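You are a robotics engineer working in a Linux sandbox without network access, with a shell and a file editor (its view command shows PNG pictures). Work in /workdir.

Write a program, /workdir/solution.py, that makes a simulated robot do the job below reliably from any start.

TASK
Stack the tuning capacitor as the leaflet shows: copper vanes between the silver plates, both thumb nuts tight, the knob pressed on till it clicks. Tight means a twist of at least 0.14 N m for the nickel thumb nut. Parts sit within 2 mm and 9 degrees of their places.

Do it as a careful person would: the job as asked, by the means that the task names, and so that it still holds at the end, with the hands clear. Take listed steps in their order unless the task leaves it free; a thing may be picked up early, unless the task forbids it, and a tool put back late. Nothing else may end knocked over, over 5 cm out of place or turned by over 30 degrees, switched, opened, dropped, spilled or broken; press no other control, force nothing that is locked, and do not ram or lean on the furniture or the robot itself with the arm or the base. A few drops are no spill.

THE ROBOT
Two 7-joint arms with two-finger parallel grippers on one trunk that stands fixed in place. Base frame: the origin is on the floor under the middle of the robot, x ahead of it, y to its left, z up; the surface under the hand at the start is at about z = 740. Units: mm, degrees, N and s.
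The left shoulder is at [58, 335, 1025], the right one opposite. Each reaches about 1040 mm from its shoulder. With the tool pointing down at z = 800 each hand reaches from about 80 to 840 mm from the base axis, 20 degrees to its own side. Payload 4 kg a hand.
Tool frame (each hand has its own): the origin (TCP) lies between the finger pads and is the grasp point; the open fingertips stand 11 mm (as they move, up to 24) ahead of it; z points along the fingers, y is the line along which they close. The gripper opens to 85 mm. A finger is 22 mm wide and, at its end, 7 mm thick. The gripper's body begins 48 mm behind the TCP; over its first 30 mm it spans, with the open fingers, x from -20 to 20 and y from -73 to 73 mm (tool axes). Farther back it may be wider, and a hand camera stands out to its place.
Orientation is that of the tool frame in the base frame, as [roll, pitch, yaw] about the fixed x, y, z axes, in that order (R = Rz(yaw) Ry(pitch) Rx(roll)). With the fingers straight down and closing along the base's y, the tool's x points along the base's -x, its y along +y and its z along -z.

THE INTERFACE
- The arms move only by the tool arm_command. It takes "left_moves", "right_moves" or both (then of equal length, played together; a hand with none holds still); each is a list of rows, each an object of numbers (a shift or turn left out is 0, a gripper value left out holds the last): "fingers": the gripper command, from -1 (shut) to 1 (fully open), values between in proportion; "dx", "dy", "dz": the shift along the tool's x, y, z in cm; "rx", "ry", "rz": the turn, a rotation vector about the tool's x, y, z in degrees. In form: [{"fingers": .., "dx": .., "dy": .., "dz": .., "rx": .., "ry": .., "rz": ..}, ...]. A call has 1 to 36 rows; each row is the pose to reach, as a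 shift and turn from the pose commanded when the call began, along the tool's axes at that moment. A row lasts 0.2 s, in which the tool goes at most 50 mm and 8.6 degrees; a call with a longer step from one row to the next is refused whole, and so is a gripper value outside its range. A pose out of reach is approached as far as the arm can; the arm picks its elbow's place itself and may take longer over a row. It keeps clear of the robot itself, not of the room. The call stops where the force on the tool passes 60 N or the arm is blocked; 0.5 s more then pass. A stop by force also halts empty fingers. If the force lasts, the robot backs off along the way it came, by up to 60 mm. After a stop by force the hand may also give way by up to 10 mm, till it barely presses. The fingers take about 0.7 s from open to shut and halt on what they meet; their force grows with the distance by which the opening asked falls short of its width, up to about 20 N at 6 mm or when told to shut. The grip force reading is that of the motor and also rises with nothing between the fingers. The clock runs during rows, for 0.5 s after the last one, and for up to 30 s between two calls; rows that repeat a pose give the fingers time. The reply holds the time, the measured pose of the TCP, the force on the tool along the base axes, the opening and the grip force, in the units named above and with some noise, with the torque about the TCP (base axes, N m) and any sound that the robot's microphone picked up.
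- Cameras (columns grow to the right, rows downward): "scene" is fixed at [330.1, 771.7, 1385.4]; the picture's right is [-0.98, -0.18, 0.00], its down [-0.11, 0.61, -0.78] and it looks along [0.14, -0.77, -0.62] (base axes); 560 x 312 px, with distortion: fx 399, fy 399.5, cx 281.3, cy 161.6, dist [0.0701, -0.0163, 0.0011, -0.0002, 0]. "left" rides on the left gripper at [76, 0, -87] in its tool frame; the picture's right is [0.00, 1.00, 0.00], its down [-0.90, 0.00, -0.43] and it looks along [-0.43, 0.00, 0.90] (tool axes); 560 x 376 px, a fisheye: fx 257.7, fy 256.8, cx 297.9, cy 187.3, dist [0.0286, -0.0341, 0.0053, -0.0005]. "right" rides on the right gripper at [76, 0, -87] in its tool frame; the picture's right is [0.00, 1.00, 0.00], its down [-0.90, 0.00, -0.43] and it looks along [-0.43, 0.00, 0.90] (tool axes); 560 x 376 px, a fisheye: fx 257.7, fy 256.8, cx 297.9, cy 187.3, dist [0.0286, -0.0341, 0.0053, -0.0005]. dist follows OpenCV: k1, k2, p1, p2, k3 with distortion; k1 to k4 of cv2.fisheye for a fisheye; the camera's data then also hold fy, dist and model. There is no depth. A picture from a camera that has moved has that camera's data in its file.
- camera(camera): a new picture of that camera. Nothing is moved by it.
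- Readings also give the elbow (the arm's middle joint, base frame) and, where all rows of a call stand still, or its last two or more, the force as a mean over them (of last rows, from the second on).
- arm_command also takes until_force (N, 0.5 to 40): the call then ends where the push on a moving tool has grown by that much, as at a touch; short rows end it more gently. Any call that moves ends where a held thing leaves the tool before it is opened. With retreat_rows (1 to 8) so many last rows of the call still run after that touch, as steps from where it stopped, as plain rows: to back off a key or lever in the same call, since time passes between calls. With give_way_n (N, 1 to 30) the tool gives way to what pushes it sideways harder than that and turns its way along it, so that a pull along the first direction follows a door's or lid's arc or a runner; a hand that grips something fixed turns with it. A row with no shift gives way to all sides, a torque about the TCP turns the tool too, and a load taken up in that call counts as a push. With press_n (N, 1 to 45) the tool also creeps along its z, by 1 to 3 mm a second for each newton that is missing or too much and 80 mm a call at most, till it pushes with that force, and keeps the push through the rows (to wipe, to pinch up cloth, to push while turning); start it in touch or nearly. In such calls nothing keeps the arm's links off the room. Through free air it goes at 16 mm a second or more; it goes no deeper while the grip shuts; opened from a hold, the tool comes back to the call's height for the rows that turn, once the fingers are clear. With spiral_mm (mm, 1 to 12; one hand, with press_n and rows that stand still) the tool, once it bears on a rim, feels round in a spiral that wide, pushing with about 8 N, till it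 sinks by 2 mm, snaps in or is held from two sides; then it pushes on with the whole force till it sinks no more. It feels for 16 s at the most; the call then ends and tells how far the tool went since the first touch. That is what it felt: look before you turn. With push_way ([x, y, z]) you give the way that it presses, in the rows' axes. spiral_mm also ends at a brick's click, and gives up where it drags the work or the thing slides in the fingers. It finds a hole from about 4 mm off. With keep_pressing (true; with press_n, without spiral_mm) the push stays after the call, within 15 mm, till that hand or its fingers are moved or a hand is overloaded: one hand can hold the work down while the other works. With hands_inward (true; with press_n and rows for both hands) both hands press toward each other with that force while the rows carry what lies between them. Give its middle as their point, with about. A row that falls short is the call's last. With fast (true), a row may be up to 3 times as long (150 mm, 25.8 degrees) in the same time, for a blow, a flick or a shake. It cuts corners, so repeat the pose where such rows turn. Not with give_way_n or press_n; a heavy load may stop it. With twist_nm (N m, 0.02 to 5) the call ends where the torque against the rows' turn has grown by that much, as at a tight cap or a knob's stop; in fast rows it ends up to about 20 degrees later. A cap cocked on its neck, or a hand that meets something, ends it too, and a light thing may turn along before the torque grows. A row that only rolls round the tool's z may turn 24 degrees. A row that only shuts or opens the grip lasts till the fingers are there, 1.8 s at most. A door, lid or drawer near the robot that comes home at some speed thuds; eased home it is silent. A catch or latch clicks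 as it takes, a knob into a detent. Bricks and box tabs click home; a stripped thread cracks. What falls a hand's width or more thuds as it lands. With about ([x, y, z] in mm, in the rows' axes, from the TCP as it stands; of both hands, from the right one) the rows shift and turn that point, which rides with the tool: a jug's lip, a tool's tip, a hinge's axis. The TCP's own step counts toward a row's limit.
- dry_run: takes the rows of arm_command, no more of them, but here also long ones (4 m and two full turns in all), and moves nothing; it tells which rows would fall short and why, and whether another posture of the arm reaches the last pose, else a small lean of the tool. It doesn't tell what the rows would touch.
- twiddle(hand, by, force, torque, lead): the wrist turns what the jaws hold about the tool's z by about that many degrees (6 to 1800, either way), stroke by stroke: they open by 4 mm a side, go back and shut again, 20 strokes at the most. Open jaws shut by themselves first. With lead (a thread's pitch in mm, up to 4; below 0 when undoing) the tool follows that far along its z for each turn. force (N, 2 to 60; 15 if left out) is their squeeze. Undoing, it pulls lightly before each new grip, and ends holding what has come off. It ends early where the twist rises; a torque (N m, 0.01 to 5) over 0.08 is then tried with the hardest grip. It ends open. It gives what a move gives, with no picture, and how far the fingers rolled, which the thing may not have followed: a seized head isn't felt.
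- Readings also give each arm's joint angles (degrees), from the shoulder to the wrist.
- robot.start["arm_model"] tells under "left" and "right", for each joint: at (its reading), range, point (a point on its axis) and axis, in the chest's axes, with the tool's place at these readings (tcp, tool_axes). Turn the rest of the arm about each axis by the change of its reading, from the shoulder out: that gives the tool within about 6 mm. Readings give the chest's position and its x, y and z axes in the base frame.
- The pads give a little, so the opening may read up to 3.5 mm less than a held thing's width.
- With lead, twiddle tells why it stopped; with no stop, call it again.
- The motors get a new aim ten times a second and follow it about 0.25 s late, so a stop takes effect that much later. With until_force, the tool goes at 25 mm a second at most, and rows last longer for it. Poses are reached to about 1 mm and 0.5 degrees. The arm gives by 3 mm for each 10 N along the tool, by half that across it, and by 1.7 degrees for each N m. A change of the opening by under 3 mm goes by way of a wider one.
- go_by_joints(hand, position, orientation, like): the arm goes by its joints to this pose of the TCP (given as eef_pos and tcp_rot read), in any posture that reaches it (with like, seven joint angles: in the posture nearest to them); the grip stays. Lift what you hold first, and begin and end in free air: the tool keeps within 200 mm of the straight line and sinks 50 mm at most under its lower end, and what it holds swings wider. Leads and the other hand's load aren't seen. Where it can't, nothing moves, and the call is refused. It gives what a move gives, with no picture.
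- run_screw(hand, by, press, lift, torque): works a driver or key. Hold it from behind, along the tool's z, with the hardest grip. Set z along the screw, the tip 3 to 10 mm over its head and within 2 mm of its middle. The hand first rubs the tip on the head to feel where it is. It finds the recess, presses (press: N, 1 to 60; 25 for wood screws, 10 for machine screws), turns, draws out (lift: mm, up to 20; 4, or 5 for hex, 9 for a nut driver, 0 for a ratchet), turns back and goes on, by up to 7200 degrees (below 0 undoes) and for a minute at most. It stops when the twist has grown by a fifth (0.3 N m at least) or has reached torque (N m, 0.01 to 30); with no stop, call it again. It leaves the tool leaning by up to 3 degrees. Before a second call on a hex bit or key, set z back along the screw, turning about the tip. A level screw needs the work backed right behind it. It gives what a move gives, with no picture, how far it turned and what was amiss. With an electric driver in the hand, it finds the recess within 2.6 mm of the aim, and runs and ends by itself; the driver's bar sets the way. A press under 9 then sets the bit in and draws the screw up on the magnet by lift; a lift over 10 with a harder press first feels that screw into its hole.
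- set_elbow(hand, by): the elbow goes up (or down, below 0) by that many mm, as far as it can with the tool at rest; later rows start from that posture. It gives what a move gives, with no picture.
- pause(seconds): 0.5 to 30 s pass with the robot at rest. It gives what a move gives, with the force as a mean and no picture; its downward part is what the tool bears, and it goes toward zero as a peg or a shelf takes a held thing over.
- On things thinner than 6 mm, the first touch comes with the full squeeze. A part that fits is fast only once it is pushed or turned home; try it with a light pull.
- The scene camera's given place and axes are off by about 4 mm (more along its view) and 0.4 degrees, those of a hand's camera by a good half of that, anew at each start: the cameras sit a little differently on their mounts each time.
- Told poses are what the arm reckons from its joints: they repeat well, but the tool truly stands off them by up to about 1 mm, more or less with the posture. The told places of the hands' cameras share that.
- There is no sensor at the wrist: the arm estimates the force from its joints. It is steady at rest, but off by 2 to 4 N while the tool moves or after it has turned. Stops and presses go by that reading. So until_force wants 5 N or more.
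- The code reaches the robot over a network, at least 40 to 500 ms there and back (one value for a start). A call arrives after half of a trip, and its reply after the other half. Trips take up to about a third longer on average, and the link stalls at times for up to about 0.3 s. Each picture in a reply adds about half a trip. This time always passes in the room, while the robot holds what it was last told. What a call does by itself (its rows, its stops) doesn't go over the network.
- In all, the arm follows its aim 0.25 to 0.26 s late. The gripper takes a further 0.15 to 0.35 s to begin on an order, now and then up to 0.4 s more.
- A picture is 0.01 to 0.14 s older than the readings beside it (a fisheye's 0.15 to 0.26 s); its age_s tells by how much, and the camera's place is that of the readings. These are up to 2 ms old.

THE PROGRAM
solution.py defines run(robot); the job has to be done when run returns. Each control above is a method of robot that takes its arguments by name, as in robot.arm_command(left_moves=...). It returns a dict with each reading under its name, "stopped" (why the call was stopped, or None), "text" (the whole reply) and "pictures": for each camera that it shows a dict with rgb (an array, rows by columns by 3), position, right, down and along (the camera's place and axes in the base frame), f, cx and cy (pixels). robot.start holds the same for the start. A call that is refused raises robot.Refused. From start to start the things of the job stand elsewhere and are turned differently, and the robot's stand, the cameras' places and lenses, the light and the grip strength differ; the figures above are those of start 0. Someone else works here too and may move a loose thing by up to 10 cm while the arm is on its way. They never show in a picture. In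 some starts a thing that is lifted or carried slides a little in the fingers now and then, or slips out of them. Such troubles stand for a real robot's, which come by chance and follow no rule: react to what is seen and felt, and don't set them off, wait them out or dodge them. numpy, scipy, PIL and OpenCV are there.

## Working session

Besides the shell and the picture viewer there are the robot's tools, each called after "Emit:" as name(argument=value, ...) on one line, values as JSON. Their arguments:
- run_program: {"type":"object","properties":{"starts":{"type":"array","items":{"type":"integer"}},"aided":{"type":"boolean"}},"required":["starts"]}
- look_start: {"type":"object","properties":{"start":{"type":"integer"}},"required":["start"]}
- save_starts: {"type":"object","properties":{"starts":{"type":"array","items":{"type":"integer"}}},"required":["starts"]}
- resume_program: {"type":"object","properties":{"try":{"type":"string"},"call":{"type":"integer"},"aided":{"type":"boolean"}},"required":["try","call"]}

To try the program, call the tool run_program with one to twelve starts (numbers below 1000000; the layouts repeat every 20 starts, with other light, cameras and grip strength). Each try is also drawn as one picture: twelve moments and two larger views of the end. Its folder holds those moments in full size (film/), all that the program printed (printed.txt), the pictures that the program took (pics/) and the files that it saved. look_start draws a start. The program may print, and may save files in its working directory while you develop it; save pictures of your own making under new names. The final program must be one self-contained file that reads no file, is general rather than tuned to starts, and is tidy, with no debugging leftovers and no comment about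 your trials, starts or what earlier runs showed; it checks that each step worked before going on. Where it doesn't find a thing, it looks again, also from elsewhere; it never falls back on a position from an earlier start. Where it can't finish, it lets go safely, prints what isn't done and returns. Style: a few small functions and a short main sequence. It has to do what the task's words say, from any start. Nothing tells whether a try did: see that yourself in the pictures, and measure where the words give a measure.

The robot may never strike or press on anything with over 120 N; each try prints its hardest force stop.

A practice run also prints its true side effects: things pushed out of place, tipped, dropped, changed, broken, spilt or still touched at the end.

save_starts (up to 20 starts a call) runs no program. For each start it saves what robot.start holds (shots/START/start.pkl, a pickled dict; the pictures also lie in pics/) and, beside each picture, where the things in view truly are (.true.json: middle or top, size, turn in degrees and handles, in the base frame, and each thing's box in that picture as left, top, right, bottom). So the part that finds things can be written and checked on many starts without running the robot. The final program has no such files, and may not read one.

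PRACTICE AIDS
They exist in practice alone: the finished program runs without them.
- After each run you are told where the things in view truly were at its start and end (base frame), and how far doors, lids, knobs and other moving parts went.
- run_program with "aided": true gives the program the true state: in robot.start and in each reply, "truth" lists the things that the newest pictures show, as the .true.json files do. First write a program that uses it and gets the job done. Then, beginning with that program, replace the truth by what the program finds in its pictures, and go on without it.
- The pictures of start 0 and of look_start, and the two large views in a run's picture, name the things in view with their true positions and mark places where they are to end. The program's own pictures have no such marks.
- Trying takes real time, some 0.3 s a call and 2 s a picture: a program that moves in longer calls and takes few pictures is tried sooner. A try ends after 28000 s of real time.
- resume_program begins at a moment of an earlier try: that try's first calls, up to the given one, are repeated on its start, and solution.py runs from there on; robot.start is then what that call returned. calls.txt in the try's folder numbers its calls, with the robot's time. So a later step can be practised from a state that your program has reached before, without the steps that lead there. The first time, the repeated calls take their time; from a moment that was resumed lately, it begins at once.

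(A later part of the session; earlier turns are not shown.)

```bash
cd /workdir && cat src/job.py
```

```text
# ---------------------------------------------------------------- the work

Held = namedtuple('Held', 'kind pose width origin')
TWIST, SQUEEZE, THREAD_START = 0.16, 28.0, 5.5


def lookout(arm, spot, height):
    """A tool pose whose camera looks down on a spot, or on the nearest place that the arm can."""
    for share in np.linspace(0, 1, 21):
        T = pose([0, 0, height], downward(180, -15))
        T[:2, 3] = (1 - share) * np.array(spot) + share * np.array([520, 100]) - carry(T, [76, 0, -87])[:2]
        if arm.posture(T) is not None:
            return T


def camera_over(T):
    """The tool pose that brings the camera to where the fingers were."""
    return at_height(T @ pose([-76, 0, 0]), T[2, 3])


class Job:
    def __init__(self, robot):
        self.robot = robot
        self.arms = [Arm(robot, 'left'), Arm(robot, 'right')]
        self.arm = self.held = self.frame = None
        self.threaded = False
        self.todo, self.stack, self.parts, self.rests, self.failed, self.surveys = list(leaflet()), [], [], [], [], 0

    # -- moving

    def use(self, arm):
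        """Park the other arm."""
        if arm is not self.arm:
            self.arms.sort(key=lambda other: other is not arm)
            self.withdraw(self.arms[1])
            self.arm = arm

    def rise(self, arm):
        if arm.aim[2, 3] < TRAVEL - 5:
            arm.move(raised(arm.aim, 10) @ pose([0, 0, -45 * (tilt_of(arm.aim) > 40)]), step=5)
            arm.move(at_height(arm.aim, TRAVEL))
        if tilt_of(arm.aim) > 40:
            arm.move(steep(arm.aim))

    def withdraw(self, arm):
        self.rise(arm)
        arm.travel(arm.park)

    def check_hold(self):
        if self.held and self.arm.width < self.held.width - 3:
            kind, self.held = self.held.kind, None
            raise Mishap(f'the {kind.name} slipped out of the fingers')

    def go_above(self, T):
        self.rise(self.arm)
        self.check_hold()
        above = at_height(T, max(TRAVEL, T[2, 3]))
        try:
            self.arm.travel(steep(above))
            if tilt_of(above) > 40:
                self.arm.move(above, rest=1)
                self.check_hold()
            if np.abs(twist(inv(above) @ self.arm.tool)).max() > 5:
                raise Mishap('the hand did not get to its place')
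        except Mishap:
            self.failed.append(T)
            raise
        self.check_hold()

    def look_from(self, T):
        self.arm.move(T, rest=2)
        self.check_hold()
        return self.arm.look()

    def view_at(self, T):
        self.go_above(T)
        return self.look_from(self.arm.aim)

    # -- looking

    def frame_edges(self):
        """The frame's edges, with those of its uppermost plate or vane, or else of its collars."""
        flat = [kind.edges + np.r_[seat[:3, 3], np.zeros(10)] for kind, seat in self.stack if not kind.round]
        return np.vstack([FRAME.edges, flat[-1] if flat else COLLAR_EDGES])

    def calibrate(self):
        """Find how the hand camera sits on its mount, from views of the frame from all round."""
        arm = self.arm
        away = np.degrees(np.arctan2(*(self.frame[:2, 3] - arm.shoulder[:2])[::-1]))
        poses = [pose([*self.frame[:2, 3], TRAVEL], downward(away + heading)) for heading in (45, 135, 225, 315)]
        poses = [T for T in poses if arm.posture(T) is not None]
        if len(poses) > 2:
            views = [self.view_at(T) for T in poses] + [self.look_from(camera_over(poses[-1]))]
            F, share = fit(self.frame_edges(), views, self.frame, [5, 5, 0.05, 0, 0, 3],
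                           mount_spread=[3, 3, 3, 0.3, 0.3, 0.3], reaches=(10, 8, 6, 5, 4, 3, 3, 2, 1.5, 1.5))
            log('calibrate', arm.side, twist(F), round(share, 2), twist(inv(views[0].told) @ views[0].camera))  # dev
            if share < 0.4:
                raise Mishap('the frame is not where it was')
            self.frame, arm.mount, arm.calibrated = F, inv(views[0].told) @ views[0].camera, True

    def survey(self):
        """Find the mat, the frame and the loose parts, each time from other places."""
        self.use(next(arm for arm in self.arms if arm.side == 'left'))
        arm, aside = self.arm, 40 * circle(1, n=5)[2 * self.surveys % 5] * (self.surveys > 0)
        self.surveys += 1
        self.rise(arm)
        arm.fingers(85)
        mat = find_mat([self.view_at(lookout(arm, (520, 80) + 2 * aside, 1060))])
        if mat is None:
            raise Mishap('the mat was not found')
        spots = ((-100, 190), (-100, 0), (-100, -190), (120, -190), (120, 0), (120, 190))
        views = [self.view_at(lookout(arm, carry(mat, [*spot, 0])[:2] + aside, 930)) for spot in spots]
        self.frame = find_frame(views, mat, self.frame_edges())
        if self.frame is None:
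            raise Mishap('the frame was not found')
        if not arm.calibrated:
            self.calibrate()
        for view in views:
            view.camera = view.told @ arm.mount
        mat = fit(MAT_EDGES, views, mat, [6, 6, 0, 0, 0, 2], reaches=(10, 8) + WIDE)[0]
        self.parts = find_parts(views, mat, self.frame, Counter(step.kind.name for step in self.todo))
        self.rests = self.rests or [P for kind, P in self.parts if kind is PLATE and abs(P[2, 3] - RAIL) < 0.1]
        self.relief = Relief(views, mat, self.things(), self.rests, self.failed)

    def things(self):
        return [Part(FRAME, self.frame), *[Part(kind, self.frame @ seat) for kind, seat in self.stack], *self.parts]

    def refit_frame(self, views):
        F, share = fit(FRAME.edges, views, self.frame, [3, 3, 1, 0, 0, 2])
        if share < 0.7:
            guesses = [self.frame @ pose([x, y, 0]) for x, y in product((0, -7, 7), repeat=2)]
            F, share = best_of([(F, share)] + [fit(FRAME.edges, views, T, [3, 3, 1, 0, 0, 3], reaches=WIDE) for T in guesses])
        log('  frame', twist(inv(self.frame) @ F), round(share, 2))  # dev
        if share < 0.45:
            raise Mishap('the frame is not where it was')
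        self.frame = F

    def look_on_frame(self, kind, seat, poses):
        """Look from some tool poses for a part on its rods or shaft, on its seat or above: its pose, or None."""
        views = [self.look_from(T) for T in poses]
        self.refit_frame(views)
        guesses = [self.frame @ at_height(seat, z) for z in np.arange(seat[2, 3], tip_under(kind), 3)]
        fits = [fit(kind.edges, views, T, spread(kind, 0.5, 3)) for T in guesses]
        P, share = best_of((P, share) for P, share in fits if P[2, 3] > guesses[0][2, 3] - 4)
        log('  on frame', P is not None and twist(inv(self.frame @ seat) @ P), round(share, 2))  # dev
        return P if share > (0.42 if self.threaded else 0.56) else None

    def find_on_frame(self, kind, seat):
        """Hover over a seat with the handier arm and look for a part there."""
        spot = [*(self.frame @ seat)[:2, 3], TRAVEL - 10]
        choices = [(arm, pose(spot, downward(heading))) for arm in self.arms for heading in ALL_ROUND]
        arm, T = min(choices, key=lambda choice: strain(*choice) + 0.4 * (choice[0] is not self.arm))
        self.ready(arm)
        self.go_above(T)
        arm.fingers(50)
        return self.look_on_frame(kind, seat, (camera_over(T), T))

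    def seated(self, kind, seat):
        """Look whether the part that was just let go lies on its seat."""
        P = self.look_on_frame(kind, seat, (self.arm.aim, camera_over(self.arm.aim)))
        return P is not None and P[2, 3] < (self.frame @ seat)[2, 3] + 3.5

    # -- handling

    def ready(self, arm):
        if arm is None:
            raise Mishap('a part lies where the fingers cannot take it')
        self.use(arm)
        if not arm.calibrated:
            self.calibrate()

    def inspect(self, kind, guesses, grip):
        """Look from above at a part that should lie at one of some poses: the part as it is, and the views."""
        self.arm.fingers(85)
        views = [self.view_at(guesses[-1] @ grip)]
        seen, share = examine(SPACER if kind is LYING else kind, views, guesses)
        if abs(seen.pose[2, 3] - guesses[-1][2, 3]) > 0.5:
            views.append(self.look_from(camera_over(self.arm.aim)))
            seen, share = examine(kind, views, guesses)
        log('  inspect', seen.kind.name, seen.kind.tip, twist(inv(guesses[-1]) @ seen.pose), round(share, 2))  # dev
        if share < 0.55:
            raise Mishap(f'the {kind.name} is not where it was')
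        return seen, views

    def slide(self, P):
        """Slide a plate that lies too flat to be lifted toward the mat's edge: the plate as it lies then.

        The fingers shut on it lightly and by stages; a firm grip would ride up over it.
        """
        way = way_to_edge(self.arms, self.relief, P)
        plan = plan_slide(self.arms, self.relief, way)
        self.ready(plan.arm)
        arm, T = self.arm, way[0] @ plan.grip
        self.go_above(T)
        arm.fingers(plan.width + PLAY)
        arm.feel(raised(T, 14), 5, 10)
        arm.feel(raised(T, -8), 1.5, 5)
        log('  slide', twist(P), '>', twist(way[-1]), describe(plan, way[0]), 'touch', round(arm.tool[2, 3] - T[2, 3], 1))  # dev
        if arm.tool[2, 3] > T[2, 3] + 2.5:
            self.failed.append(T)
            raise Mishap('the fingers met something by the silver plate')
        arm.fingers(plan.width + 1.8)
        arm.fingers(plan.width - 1.4)
        arm.move(raised(arm.aim, -1.2))
        for here, there in zip(way, way[1:]):
            arm.move(there @ inv(here) @ arm.aim, step=5, until_force=15)
            if arm.stopped:
                break
        self.release()
        return self.inspect(PLATE, way, plan.grip)[0]

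    def pick(self, part, plan, views):
        """Go down to a part, look again from close by and shut the fingers on it."""
        arm, (kind, P) = self.arm, part
        T = P @ plan.grip

        def require(condition, trouble):
            if not condition:
                self.failed.append(T)
                raise Mishap(trouble)

        self.go_above(T)
        arm.fingers(plan.width + PLAY)
        arm.feel(raised(T, 25), 5, 10)
        require(not arm.stopped, f'the hand met something on its way to the {kind.name}')
        P, share = confirm(part, views + [self.look_from(arm.aim)])
        log('  near', twist(inv(part.pose) @ P), round(share, 2))  # dev
        require(share > 0.4, f'the {kind.name} is not where it was')
        T = P @ plan.grip
        arm.feel(raised(T, 14), 5, 10)
        arm.feel(T, 2, 6)
        require(arm.tool[2, 3] < T[2, 3] + 2.5, f'the fingers met something by the {kind.name}')
        if arm.stopped:
            arm.move(raised(arm.aim, 1))
        arm.fingers(0)
        require(abs(arm.width - plan.width) < 4.5, f'the fingers did not take the {kind.name}')
        H, share = fit(kind.edges, [arm.look()], inv(arm.tool) @ P, spread(kind, 2, 0.1), held=True)
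        log('  held', twist(inv(P) @ arm.tool @ H), round(share, 2), 'width', arm.width, arm.squeeze)  # dev
        self.held = Held(kind, H, arm.width, arm.tool)

    def release(self):
        self.arm.fingers(self.arm.width + PLAY + 1)
        self.held = None
        self.rise(self.arm)

    def set_down(self, T):
        """Put the held part down, the tool ending at a pose or where the part touches."""
        arm = self.arm
        if np.abs(twist(inv(arm.aim) @ T)).max() < 25:
            arm.move(raised(arm.aim, 12), step=4)
        else:
            self.go_above(T)
        arm.feel(raised(T, 12), 5, 10)
        self.check_hold()
        arm.feel(raised(T, -1), 2, 5)
        self.release()

    def settle(self, T):
        """Come to rest at a pose more exactly than a single move does."""
        for _ in range(4):
            self.arm.move(T, rest=1)
            if np.hypot(*(self.arm.tool[:2, 3] - T[:2, 3])) < 0.45:
                break
            self.arm.move(raised(T, 1.5))

    def refit_held(self, views):
        """See how the part sits in the fingers now; it may have slid down and swung between the pads."""
        kind, H = self.held.kind, self.held.pose
        same = fit(kind.edges, views, H, [0.3, 0.3, 0.1, 0, 0, 0 if kind.round else 0.5], held=True)[0]
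        share = fit(kind.edges, views[-1:], same, spread(kind, 0.1), held=True)[1]
        pads = inv(H) @ pose([0, 0, fingertips(self.held.width) - 5])
        slid, better = best_of(fit(kind.edges, views[-1:], H @ pose([0, 0, -down]), [0.4, 0.2, 2, 0.3, 8, 0 if kind.round else 1],
                                   held=True, about=pads, reaches=WIDE) for down in (0, 2.5, 5))
        log('  same', twist(inv(H) @ same), round(share, 2), 'slid', twist(inv(H) @ slid), round(better, 2))  # dev
        moved = np.linalg.norm((same - H)[:3, 3]) > 0.6 or better > share + 0.1
        likely = (inv(H) @ slid)[2, 3] < 1 or better > share + 0.25
        self.held = self.held._replace(pose=slid if moved and likely else same)

    def thread(self, seat):
        """Bring the held part over its rods or shaft and a little way on to them."""
        arm, kind = self.arm, self.held.kind

        def tool(above_tip):
            return self.frame @ at_height(seat, tip_under(kind) + above_tip) @ inv(self.held.pose)

        hover = 20 + 0.3 * kind.radius
        self.go_above(tool(hover + 10))
        for attempt in range(3):
            views = [self.look_from(T) for T in (camera_over(tool(hover)), tool(hover))]
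            self.refit_frame(views)
            self.refit_held(views)
            arm.move(tool(8))
            self.settle(tool(2.5))
            arm.move(tool(-8), step=0.8, until_force=8 if attempt else 6)
            if attempt == 2 and arm.tool[2, 3] > tool(-5)[2, 3]:
                log('  SPIRAL at', arm.tool[2, 3] - tool(0)[2, 3])  # dev
                arm.move(raised(arm.aim, 1))
                arm.move(arm.aim, rest=2, press_n=6, spiral_mm=2, push_way=(-arm.aim[2, :3]).tolist())
            self.check_hold()
            off = arm.tool[:3, 3] - tool(0)[:3, 3]
            if off[2] < -5 and np.hypot(*off[:2]) < 3:
                self.held, self.threaded = self.held._replace(origin=None), True
                return
            log('  BLOCKED at', off); arm.look()  # dev
            arm.move(at_height(arm.aim, tool(hover)[2, 3]), step=5)
        raise Mishap(f'the {kind.name} does not go on')

    def lower(self, seat, drop):
        """Let the held part down its rods or shaft and let go; the knob is pressed home."""
        arm, T = self.arm, self.frame @ seat @ inv(self.held.pose)
        if self.held.kind is KNOB:
            arm.clicked = False
            arm.move(raised(T, -4.5), step=0.8, until_force=12)
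        elif arm.tool[2, 3] > T[2, 3] + drop + 0.7:
            arm.feel(raised(T, drop + 0.7), 3, 8)
        log('  down', round(arm.tool[2, 3] - T[2, 3], 1), round(drop, 1), arm.stopped and 'STOPPED' or '', arm.clicked or '')  # dev
        self.release()

    def run_down(self):
        """Turn a nut down its rod for some turns: whether the twist rose."""
        with suppress(Mishap):
            self.arm.call(self.robot.twiddle, hand=self.arm.side, by=900, force=12, torque=TWIST, lead=1.0)
        log('  twiddle', self.arm.reply['text'].split('\n')[-2:])  # dev
        return bool(self.arm.stopped)

    def slips_round(self):
        """Turn a nut with a firm grip: whether it stands so fast that the pads ride over its corners.

        That takes about 0.011 N m for each newton of squeeze.
        """
        arm = self.arm
        arm.move(turned(arm.aim, -40))
        arm.fingers(0)
        if abs(arm.width - 21.5) > 2:
            raise Mishap('the fingers did not take the thumb nut')
        if arm.squeeze > SQUEEZE:
            arm.fingers(arm.width - 1.5 - 6 * SQUEEZE / arm.squeeze)
        widths = [arm.width]
        while len(widths) < 14 and widths[-1] < min(widths) + 0.55:
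            arm.move(turned(arm.aim, 6))
            widths.append(arm.width)
        log('  slips', widths, arm.squeeze)  # dev
        return widths[-1] >= min(widths) + 0.55

    def tighten(self, seat):
        """Run a nut down its rod till the twist rises, then on till the fingers can turn it no farther."""
        snug = False
        for _ in range(8):
            P = self.find_on_frame(NUT, seat)
            if P is None:
                raise Mishap('the thumb nut is not on its rod')
            arm, T = self.arm, pose(P[:3, 3] + (4 + fingertips(22)) * UP, self.arm.aim[:3, :3])
            arm.fingers(22 + PLAY + 2)
            self.settle(raised(T, 12))
            arm.feel(T, 3, 8)
            tight = snug and self.slips_round()
            snug = not snug and (self.run_down() or P[2, 3] < (self.frame @ seat)[2, 3] + 1.5)
            self.release()
            if tight:
                return
        raise Mishap('the thumb nut does not come tight')

    def fetch(self, part, seat):
        """Take up a part so that it can go on its seat, moving it first if need be: its plan."""
        self.parts = [other for other in self.parts if other is not part]
        for _ in range(12 if part.kind is PLATE else 4):
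            self.relief.stand(self.things(), part.pose)
            plan = plan_for(self.arms, self.relief, part, self.frame @ seat)[0]
            if part.kind is PLATE and plan.cost > 6:
                part = self.slide(part.pose)
                continue
            self.ready(plan.arm)
            part, views = self.inspect(part.kind, [part.pose], plan.grip)
            plan, final = plan_for(self.arms, self.relief, part, self.frame @ seat)
            log('  plan', final, describe(plan, part.pose))  # dev
            if plan.arm is self.arm:
                self.pick(part, plan, views)
                if final:
                    return plan
                self.set_down(plan.goal @ plan.grip)
                if tilt_of(plan.goal) > 40:
                    raise Mishap(f'the {part.kind.name} lay wrongly and had to be tipped over')
                part = Part(part.kind, plan.goal)
        raise Mishap(f'the {part.kind.name} cannot be taken well')

    def push_down(self, part, seat):
        """Take hold of a part that has stuck on its rods or shaft and bring it down."""
        self.relief.stand(self.things(), part.pose)
        seat = turned(seat, yaw_of(inv(self.frame) @ part.pose) if part.kind.round else 0)
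        plan = best_plan(self.relief, part.pose, holds(self.arms, self.relief, part), [self.frame @ seat], np.inf)
        self.ready(plan.arm)
        self.pick(part, plan, [])
        self.held = self.held._replace(origin=None)
        self.lower(seat, plan.drop)

    def place(self, kind, seat, attempt):
        """Put a part on its seat, or finish that where an earlier attempt left it on the frame."""
        loose = sorted((part for part in self.parts if part.kind.name == kind.name),
                       key=lambda part: (part.kind.tip + (kind is PLATE and part.pose[2, 3] < RAIL - 2),
                                         np.linalg.norm((part.pose - self.frame)[:2, 3])))
        rest = raised(seat, THREAD_START) if kind is NUT else seat
        one_short = len(loose) < sum(step.kind is kind for step in self.todo)
        P = self.find_on_frame(kind, seat) if attempt and (self.threaded or one_short) else None
        if P is None and (not loose or (self.threaded and one_short)):
            raise Mishap(f'a {kind.name} is missing')
        if P is None:
            plan = self.fetch(loose[attempt % len(loose)], rest)
            rest = turned(rest, yaw_of(inv(self.frame) @ plan.goal) if kind.round else 0)
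            self.thread(rest)
            self.lower(rest, plan.drop)
        elif P[2, 3] > (self.frame @ rest)[2, 3] + 3 or (kind is KNOB and not self.clicked()):
            self.push_down(Part(kind, P), rest)
        elif kind is not NUT:
            return
        if kind is NUT:
            self.tighten(seat)
        if not self.seated(kind, seat) or (kind is KNOB and not self.clicked()):
            raise Mishap(f'the {kind.name} is not on its seat')

    def clicked(self):
        return any(arm.clicked for arm in self.arms)

    def let_go(self):
        """Put back what is held, and lift the hand."""
        if self.held and self.held.origin is not None:
            self.rise(self.arm)
            self.set_down(self.held.origin)
        elif self.held or (self.arm and self.arm.aim[2, 3] < TRAVEL - 15):
            self.release()

    def do_next(self):
        """Do the leaflet's next step, looking round anew after each mishap: whether it is done."""
        (kind, seat), self.threaded = self.todo[0], False
        for attempt in range(12):
            log('STEP', len(self.stack), kind.name, attempt, self.arms[0].reply['t'])  # dev
            try:
                if attempt or not self.surveys:
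                    self.let_go()
                    self.survey()
                self.place(kind, seat, attempt)
                self.stack.append(self.todo.pop(0))
                return True
            except (Mishap, self.robot.Refused) as trouble:
                log('MISHAP', trouble, self.arms[0].reply['t'])  # dev
                print(f'Step {len(self.stack) + 1}: {trouble}')
            for arm in self.arms:
                arm.calibrated &= attempt != 2
        return False

    def finish(self):
        """Let go and take both hands clear."""
        for action in (self.let_go, self.let_go, *[partial(self.withdraw, arm) for arm in self.arms]):
            with suppress(Mishap, self.robot.Refused):
                action()


def run(robot):
    job = Job(robot)
    while job.todo and job.do_next():
        pass
    job.finish()
    print('Not done: ' + ', '.join(step.kind.name for step in job.todo) if job.todo else 'The capacitor is stacked.')
```

```bash
cd /workdir && cat src/vis.py src/chart.py src/dbg.py; cat lg.py sm.py s1.py
```

```text
# ---------------------------------------------------------------- edge models and their fit to pictures

ANY, LIGHT, DARK = (0, 0, 0), (0.58, 0.58, 0.58), (-0.58, -0.58, -0.58)
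WARM, BLUE = (0.6, 0.2, -0.77), (-0.77, 0, 0.64)
ALWAYS, NEAR, FAR, ABOVE, BELOW = (0, 0), (1, 0), (-1, 0), (0, 1), (0, -1)
WIDE, NARROW = (6, 5, 4, 3, 2, 1.5), (3, 2, 1.5, 1.5)


def rim(corners, z, tone=ANY, seen=ALWAYS, bulge=0.0, pitch=2.0, trim=0.0):
    """Edge samples along a level, anticlockwise outline: point, tangent, tone, side seen from, bulge."""
    rows = []
    for a, b in zip(np.array(corners, float), np.roll(corners, -1, 0)):
        length = np.linalg.norm(b - a)
        n, t = max(1, round((length - 2 * trim) / pitch)), (b - a) / length
        side = (seen[0] * t[1], -seen[0] * t[0], seen[1])
        rows += [[*(a + t * (trim + (length - 2 * trim) * (i + 0.5) / n)), z, *t, 0, *tone, *side, bulge] for i in range(n)]
    return np.array(rows)


def circle(radius, centre=(0, 0), n=None, start=0, end=360):
    a = np.radians(np.linspace(start, end, n or max(16, int(radius * 4)), endpoint=end - start < 360))
    return np.array(centre) + radius * np.c_[np.cos(a), np.sin(a)]


def ring(radius, z, centre=(0, 0), tone=ANY, seen=ALWAYS):
    n = max(16, int(radius * 4))
    return rim(circle(radius / np.cos(np.pi / n), centre, n), z, tone, seen)


def post(radius, low, high, centre=(0, 0), tone=ANY):
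    """Edge samples along both flanks of an upright cylinder."""
    heights = np.arange(low + 0.75, high, 1.5)
    return np.array([[*centre, z, 0, 0, way, *tone, 0, 0, 0, radius] for z in heights for way in (1, -1)])


def box(x, y, centre=(0, 0)):
    return np.array([(x, -y), (x, y), (-x, y), (-x, -y)]) + centre


def find_edges(view, model, T, reach):
    """For each visible sample the nearest strong edge across it: (samples, normals, edge pixels, contrast)."""
    points, tangents = carry(T, model[:, :3]), model[:, 3:6] @ T[:3, :3].T
    sight = view.camera[:3, 3] - points
    distance = np.linalg.norm(sight, axis=1)
    facing = np.sum(model[:, 9:12] @ T[:3, :3].T * sight, 1) >= 0
    pixels = view.project(points)
    along = view.project(points + 0.1 * tangents) - pixels
    length = np.linalg.norm(along, axis=1) + 1e-9
    along /= length[:, None]
    normal = np.c_[-along[:, 1], along[:, 0]]
    sideways = np.cross(tangents, sight)
    sideways /= np.linalg.norm(sideways, axis=1)[:, None] + 1e-9
    points = points + model[:, 12:] * sideways
    pixels = view.project(points)
    ok = view.clear(pixels) & facing & (length * distance > 0.02 * view.lens['f'])
    if not ok.any():
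        return np.zeros((0, 3)), np.zeros((0, 2)), np.zeros((0, 2)), np.zeros(0), ok
    points, pixels, along, normal, tone = points[ok], pixels[ok], along[ok], normal[ok], model[ok, 6:9]
    steps = np.arange(-reach - 1.0, reach + 1.01, 0.5)
    line = pixels[:, None] + steps[:, None] * normal[:, None]
    profile = sum(view.sample(line + s * along[:, None]) for s in (-0.8, 0, 0.8)) / 3
    slope = profile[:, :-2] - profile[:, 2:]
    strength = np.where(tone.any(1)[:, None], np.sum(slope * tone[:, None], 2), np.linalg.norm(slope, axis=2))
    before, here, after = strength[:, :-2], strength[:, 1:-1], strength[:, 2:]
    score = np.where((here >= before) & (here > after), here, 0) * np.exp(-0.7 * (steps[2:-2] / reach) ** 2)
    i, best = np.arange(len(score)), score.argmax(1)
    before, here, after = before[i, best], here[i, best], after[i, best]
    offset = steps[2:-2][best] + 0.25 * (after - before) / np.maximum(2 * here - before - after, 1e-3)
    contrast = np.where(score[i, best] > 0, here, 0)
    return carry(inv(T), points), normal, pixels + np.clip(offset, -reach, reach)[:, None] * normal, contrast, ok


def fit(model, views, T, spread, held=False, about=np.eye(4), mount_spread=None, reaches=NARROW):
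    """Refine a thing's pose on the edges in the views; a held thing's pose is relative to the tool.

    spread: how far the pose may be off (mm, degrees) along and round the axes of about, a pose on the thing.
    Returns the pose, the share of its edges that are there and, with mount_spread, the camera's offset.
    """
    prior = np.maximum(np.r_[spread, np.zeros(6) if mount_spread is None else mount_spread], 1e-4)
    free, x = np.flatnonzero(prior > 1e-3), np.zeros(12)
    cameras = [view.camera for view in views]
    if not views:
        return T, 0.0

    def moved(x):
        return T @ about @ nudge(x[:6]) @ inv(about)

    def placed(view, x):
        return view.tool @ moved(x) if held else moved(x)

    def misfit(x, edges):
        return np.concatenate([np.sum(normal * (view.project(carry(placed(view, x), points), camera @ nudge(x[6:])) - found), 1)
                               for view, camera, (points, normal, found, *_) in zip(views, cameras, edges)])

    for reach in reaches:
        for view, camera in zip(views, cameras):
            view.camera = camera @ nudge(x[6:])
        edges = [find_edges(view, model, placed(view, x), reach) for view in views]
        contrast = np.concatenate([e[3] for e in edges])
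        if len(contrast) < 8:
            return T, 0.0
        trust = np.clip((contrast - 4) / 16, 0, 1)
        r = misfit(x, edges)
        J = np.array([misfit(x + 0.01 * np.eye(12)[k], edges) - r for k in free]).T / 0.01
        step = np.zeros(len(free))
        for _ in range(6):
            w = trust / (1 + ((r + J @ step) / (0.35 * reach)) ** 2) ** 2
            step = -np.linalg.solve(J.T @ (J * w[:, None]) + np.diag(prior[free] ** -2),
                                    J.T @ (w * r) + x[free] / prior[free] ** 2)
        x[free] += step
    share = float(np.mean((np.abs(r + J @ step) < 0.9) * np.clip((contrast - 4) / 6, 0, 1)))
    for view, camera in zip(views, cameras):
        view.camera = camera @ nudge(x[6:])
    return moved(x), share


# ---------------------------------------------------------------- finding the things

class Chart:
    """A square of the bench as seen from straight above, blended from the views that look down on it most steeply."""

    def __init__(self, views, centre, half, z, cell=1.0, mat=None):
        self.cell, self.corner = cell, np.array(centre[:2], float) - half
        steps = np.arange(0, 2 * half + cell / 2, cell)
        self.places = self.corner + np.stack(np.meshgrid(steps, steps, indexing='ij'), -1)
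        self.off_mat = np.zeros(self.places.shape[:2]) if mat is None else beyond(MAT_OUTLINE, mat, self.places)
        self.points = points = np.dstack([self.places, z - (MAT - TABLE) * (self.off_mat > 1)])
        total, colour = 1e-12, 0
        for view in views:
            pixels = view.project(points)
            sight = view.camera[:3, 3] - points
            weight = view.clear(pixels) * (sight[..., 2] / np.linalg.norm(sight, axis=2)) ** 16
            total, colour = total + weight, colour + weight[..., None] * view.sample(pixels)
        self.seen = total > 1e-6
        self.rgb = np.maximum(colour / total[..., None], 0)
        self.blue = (self.rgb[..., 2] - self.rgb[..., 0]) / (self.rgb.sum(2) + 30)

    def index(self, places):
        cells = np.round((np.asarray(places)[..., :2] - self.corner) / self.cell).astype(int)
        return tuple(np.moveaxis(np.clip(cells, 0, len(self.places) - 1), -1, 0))

    def grain(self, image):
        """For each cell the direction in which an image changes, as a complex number of twice that angle."""
        gx, gy = np.gradient(np.atleast_3d(cv2.GaussianBlur(image, (0, 0), 0.9)), axis=(0, 1))
        grain = np.sum((gx + 1j * gy) ** 2, 2)
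        return grain / (np.abs(grain) + 0.0016) * self.seen

    def lumps(self, radius, blue):
        """How much each cell looks like the middle of a lone thing of that radius that is less blue than given."""
        warm = np.clip((blue - self.blue) / 0.15, 0, 1)
        inner, outer = (cv2.GaussianBlur(warm, (0, 0), share * radius / self.cell) for share in (0.53, 1.36))
        return inner - outer

    def search(self, edges, yaws, apart, bonus=0, image=None):
        """The poses at which the chart's edges run like the given ones, best first, each with its score."""
        edges, grain = edges[np.abs(edges[:, 5]) < 0.7], self.grain(np.log(self.rgb + 40) if image is None else image)
        n = int(np.linalg.norm(edges[:, :2], axis=1).max() / self.cell) + 3
        score, best = np.zeros(grain.shape), np.zeros(grain.shape)
        for yaw in yaws:
            R, kernel = turn('z', yaw)[:2, :2], np.zeros((2 * n + 1, 2 * n + 1), complex)
            cells = np.round(edges[:, :2] @ R.T / self.cell).astype(int) + n
            np.add.at(kernel, tuple(cells.T), -(edges[:, 3:5] @ R.T @ [1, 1j]) ** 2 / len(edges))
            here = sum(cv2.filter2D(f(grain).astype(np.float32), -1, f(kernel).astype(np.float32)) for f in (np.real, np.imag))
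            score, best = np.maximum(score, here), np.where(here > score, yaw, best)
        score += bonus
        while score.max() > 0.4:
            cell = np.unravel_index(score.argmax(), score.shape)
            yield pose(self.points[cell], turn('z', best[cell])), score[cell]
            score[np.linalg.norm(self.places - self.places[cell], axis=2) < apart] = 0


def beyond(outline, T, places):
    """How far places lie outside a convex outline that stands at a pose (below 0: inside)."""
    corners = carry(T, np.c_[outline, np.zeros(len(outline))])[:, :2]
    sides = np.roll(corners, -1, 0) - corners
    normals = sides[:, ::-1] * (1, -1) / np.linalg.norm(sides, axis=1)[:, None]
    return np.max(places[..., :2] @ normals.T - np.sum(corners * normals, 1), -1)


def nearest(views, T, count=3):
    """The views that show a place from closest by."""
    shown = [view for view in views if view.clear(view.project(T[None, :3, 3]))[0]]
    return sorted(shown, key=lambda view: np.linalg.norm(view.camera[:3, 3] - T[:3, 3]))[:count]


def along_sight(view, T, z):
    """The pose at another height that shows at the same place in a view."""
    sight = T[:3, 3] - view.camera[:3, 3]
    return pose(sight * (z - T[2, 3]) / sight[2]) @ T


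def spread(kind, shift, rise=0.0, tilt=0.0):
    return [shift, shift, rise, tilt, tilt, 0 if kind.round else shift]


def best_of(fits):
    return max(fits, key=lambda fitted: fitted[1], default=(None, 0.0))


def upright(view, P):
    """Whether a spacer shows its bore from above, as a spot less red than the brass round it."""
    rings = np.array([np.c_[circle(radius, n=12), np.full(12, SPACER.level)] for radius in (1.5, 5.2)])
    bore, face = view.sample(view.project(carry(P, rings)))[..., 0]
    return bore.mean() < 0.8 * np.median(face)


def lying_spacer(view, T, gleam=True):
    """A spacer on its side, told by its brass colour and the gleam along its back: its pose, and how well it fits."""
    patch, middle = Chart([view], T[:2, 3], 20, T[2, 3] + 9, 0.5), T[:2, 3]
    brass = patch.blue < min(np.percentile(patch.blue, 40) - 0.1, -0.06)
    for _ in range(6):
        distance = np.linalg.norm(patch.places - middle, axis=2)
        if not brass[distance < 9].any():
            return T, 0.0
        middle = patch.places[brass & (distance < 9)].mean(0)
    light, back = patch.rgb.mean(2), distance < 3.5
    gx, gy = np.gradient(light)
    across = np.sum((gx + 1j * gy)[back] ** 2)
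    shiny = light[back].std() > 0.11 * light[back].mean() and abs(across) > 0.25 * np.sum((gx ** 2 + gy ** 2)[back])
    share = brass[distance < 5.5].mean() - 2 * brass[(distance > 9.5) & (distance < 13)].mean()
    log('     brassy', round(light[back].std() / light[back].mean(), 2), round(abs(across) / np.sum((gx ** 2 + gy ** 2)[back] + 1e-9), 2), round(share, 2))  # dev
    return pose([*middle, T[2, 3]], turn('z', np.degrees(np.angle(across)) / 2 + 90)), share * (shiny or not gleam)


def fit_kind(kind, views, guesses):
    """Fit a part from the best of some guesses, level or else askew: (part, share of its edges that are there)."""
    if kind.on_rim:
        rough = [fit(kind.edges, views, turned(guesses[-1], yaw), [5, 5, 0, 0, 0, 15], reaches=(10, 8, 6, 4, 2)) for yaw in range(0, 360, 30)]
        guesses = [T for T, _ in sorted(rough, key=lambda fitted: -fitted[1])[:3]]
    P, share = best_of(fit(kind.edges, views, T, spread(kind, 4), reaches=WIDE) for T in guesses)
    if kind is SPACER and not (share > 0.62 and upright(views[0], P)):
        kind, (P, share) = LYING, best_of(lying_spacer(views[0], T) for T in guesses)
    elif kind.radius > 30:
        askew, better = fit(kind.edges, views, P, spread(kind, 4, 8, 10), reaches=WIDE)
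        if better > share + 0.1:
            P, share = askew, better - 0.05
    return Part(kind, P), share


def examine(kind, views, guesses):
    """Of the ways in which a part can lie, the one that fits the views best."""
    fits = [fit_kind(way, views, guesses) for way in kind.family if not way.on_rim or guesses[0][2, 3] > MAT - 5]
    if len(fits) > 1: log('     ways', [round(share, 2) for _, share in fits])  # dev
    return best_of(fits)


def confirm(part, views):
    """A part's exact pose from the views so far, and how well the last of them shows it there."""
    kind, P = part
    if kind is LYING:
        Q, share = lying_spacer(views[-1], P, gleam=False)
        return pose(Q[:3, 3], P[:3, :3]), share
    P = fit(kind.edges, views, P, spread(kind, 3, 0.5))[0]
    return P, fit(kind.edges, views[-1:], P, spread(kind, 0.3))[1]


def find_mat(views):
    chart = Chart(views, (550, 50), 600, MAT, 4)
    return next(chart.search(MAT_EDGES, range(-90, 90, 2), 30, image=2 * chart.blue), [None])[0]


def find_frame(views, mat, edges):
    guesses = Chart(views, mat[:2, 3], 360, MAT + FRAME.level, 2).search(FRAME.edges[FRAME.edges[:, 2] < 30], range(0, 180, 3), 40)
    guesses = islice((at_height(T, MAT) for T, _ in guesses if beyond(MAT_OUTLINE, mat, T[:3, 3]) < 50), 4)
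    F, share = best_of(fit(edges, nearest(views, T, 2), turned(T, yaw), [5, 5, 3, 0, 0, 3], reaches=(10, 8) + WIDE)
                       for T in guesses for yaw in (0, 180))
    log('frame', F is not None and twist(F), round(share, 2))  # dev
    return at_height(F, MAT) if share > 0.4 else None


def candidates(kind, views, mat):
    """The places on and round the mat that look like a part, best first, each with its score."""
    chart = Chart(views, mat[:2, 3], 380, MAT + kind.level + 9 * (kind in (PLATE, TOP)), 1 if kind.radius < 15 else 2, mat)
    bonus = chart.lumps(kind.radius, -0.06) if kind is SPACER else 0
    if kind.on_rim:
        bonus = chart.lumps(0.8 * kind.radius, np.median(chart.blue[chart.off_mat < 0]) - 0.03) - (chart.off_mat > 0)
    return islice(chart.search(kind.edges, [0] if kind.round else range(0, 360, 4), max(10, 0.9 * kind.radius), bonus), 60)


def find_parts(views, mat, frame, wanted):
    """The loose parts on and round the mat, up to the wanted number of each name."""
    parts = []
    for kind in (way for kind in (PLATE, TOP, VANE, KNOB, NUT, SPACER) for way in kind.family):
        namesakes = [P for k, P in parts if k.name == kind.name]
        for T, score in candidates(kind, views, mat) if len(namesakes) < wanted[kind.name] else ():
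            off, near = beyond(MAT_OUTLINE, mat, T[:3, 3]), nearest(views, T)
            taken = kind.radius < 30 and any(beyond(k.outline, P, T[:3, 3]) < 2 for k, P in [(FRAME, frame), *parts])
            if off > 100 or not near or taken or beyond(FRAME.outline, frame, T[:3, 3]) < -25:
                continue
            on_rails, on_mat, on_table = (raised(along_sight(near[0], T, z + kind.level), -kind.level) for z in (RAIL, MAT, TABLE))
            off = beyond(MAT_OUTLINE, mat, (on_mat[:3, 3] + on_table[:3, 3]) / 2)
            part, share = examine(kind, near, [on_table] if off > 2.5 else [on_mat, on_rails][:1 + (kind in (PLATE, TOP))])
            log('  found', kind.name, kind.family.index(kind), part.kind.family.index(part.kind), part.kind is LYING, twist(part.pose), round(score, 2), round(share, 2))  # dev
            plain = share > 0.55 and share + score > 1.38 or share > 0.64 and off < 0 and kind is not SPACER
            if plain and all(np.linalg.norm((part.pose - P)[:2, 3]) > 8 for P in namesakes):
                parts.append(part)
                namesakes.append(part.pose)
            if len(namesakes) == wanted[kind.name]:
                break
    return parts


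import pickle as _pk
np.set_printoptions(precision=2, suppress=True, linewidth=200)
_N = [0]
def log(*a):
    with open('log.txt', 'a') as f:
        print(*a, file=f)
    with open('trace.txt', 'a') as f:
        print(*a, file=f)
def trace(arm):
    r = arm.reply
    with open('trace.txt', 'a') as f:
        print('      .', r.get('t'), arm.side[0], arm.tool[:3, 3], 'w', arm.width, 'F', arm.force, r.get('stopped') or '', r.get('heard') or '', file=f)
def keep(v):
    _N[0] += 1
    _pk.dump((v.lens, v.tool, v.camera, v.width), open(f'v{_N[0]:03d}.pkl', 'wb'))
    with open('trace.txt', 'a') as f:
        print('      view', _N[0], file=f)
def describe(p, P):
    if p.arm is None: return 'NONE'
    def hl(T): return f"h{np.degrees(np.arctan2(-T[1,0],-T[0,0])):.0f}/l{np.degrees(np.arcsin(-T[2,0])):.0f}"
    return f"{P[:3,3].round()} {p.arm.side[0]} c{p.cost:.1f} w{p.width} ov{p.overlap:.1f} at{carry(p.grip,[0,0,fingertips(p.width)])[:2].round()} {hl(P@p.grip)}>{hl(p.goal@p.grip)} drop{p.drop:.1f} v{_N[0]}"
import sys,re
# lg.py run start [first last]: compact log
L=open(f'runs/{int(sys.argv[1]):03d}_start{sys.argv[2]}/log.txt').read().split('\n')
a,b=(int(sys.argv[3]),int(sys.argv[4])) if len(sys.argv)>3 else (0,99); st=0; out=''
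for l in L:
    if l.startswith('STEP'): st=int(l.split()[1])
    if not a<=st<=b or (('found' in l or 'brassy' in l) and 'all' not in sys.argv): continue
    l=re.sub(r'-?\d+\.\d\d+',lambda m:f'{float(m.group()):.2f}' if abs(float(m.group()))<1 else f'{float(m.group()):.1f}',l)
    l=re.sub(r'-?\b0\.(?![0-9])','0',l); l=re.sub(r' +',' ',l).replace('[ ','[').replace(' ]',']').replace(' 0 0 0]',']').replace('0.','.') if 0 else re.sub(r' +',' ',l).replace('[ ','[').replace(' ]',']').replace(' 0 0 0]',']')
    l=re.sub(r"'chest axes.*?\]\]', ",'',l).replace('the twist at the wrist rose to the ','').replace('fingers ','')
    l=l.replace(' False','').replace('silver ','').replace('copper ','')
    out+=('\n' if not l.startswith(' ') else ' |')+l
print(out)
import sys,re,glob
# sm.py run: one summary per start
for d in sorted(glob.glob(f'runs/{int(sys.argv[1]):03d}_start*'),key=lambda d:int(d.split('start')[1])):
    L=open(d+'/log.txt').read().split('\n'); st=0; ev=[]; N=0
    for l in L:
        if l.startswith('STEP'): st=int(l.split()[1]); t=l.split()[-1]
        if l.startswith('MISHAP'): ev.append(f'{st}:'+re.sub(r'the |is |silver |copper |thumb ','',l[7:]).rsplit(' ',1)[0])
        if 'BLOCKED' in l: ev.append(f'{st}:blk')
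        if 'SPIRAL' in l: ev.append(f'{st}:spiral')
        if 'STOPPED' in l: ev.append(f'{st}:stop{l.split()[1]}')
        if l.startswith('  held') and not N: N=l.split()[-1]
    pr=open(d+'/printed.txt').read().strip().split('\n')[-1][:50]
    out=[]
    for e in ev:
        if out and out[-1][0]==e: out[-1][1]+=1
        else: out.append([e,1])
    print(d.split('start')[1],f'N{N} t{t}',pr,'|','; '.join(e+(f' x{n}' if n>1 else '') for e,n in out))
import sys
from dev import *
def trace(a): pass
def log(*a): print(*a)
for f in 'core vis parts chart'.split(): exec(open('src/'+f+'.py').read())
# s1.py run start cols zoom n n n  -> v/s.png
run,st,cols=sys.argv[1],sys.argv[2],int(sys.argv[3]); z=float(sys.argv[4]); ims=[]
for n in sys.argv[5:]:
    v=load(View,f'runs/{int(run):03d}_start{st}/v{int(n):03d}.pkl'); im=bgr(v.rgb)
    if z>1:
        c=v.project(carry(v.tool,[[0,0,25]]))[0]; w,h=280/z*1.4,188/z*1.6
        M=np.array([[z,0,-(c[0]-w/2*1.0)*z],[0,z,-(c[1]-h/2)*z]]); im=cv2.warpAffine(im,M,(int(w*z),int(h*z)),flags=cv2.INTER_CUBIC)
    else: im=cv2.resize(im,None,fx=z,fy=z,interpolation=cv2.INTER_AREA)
    ims.append(label(im,n))
sheet(ims,cols,'v/s.png')
```

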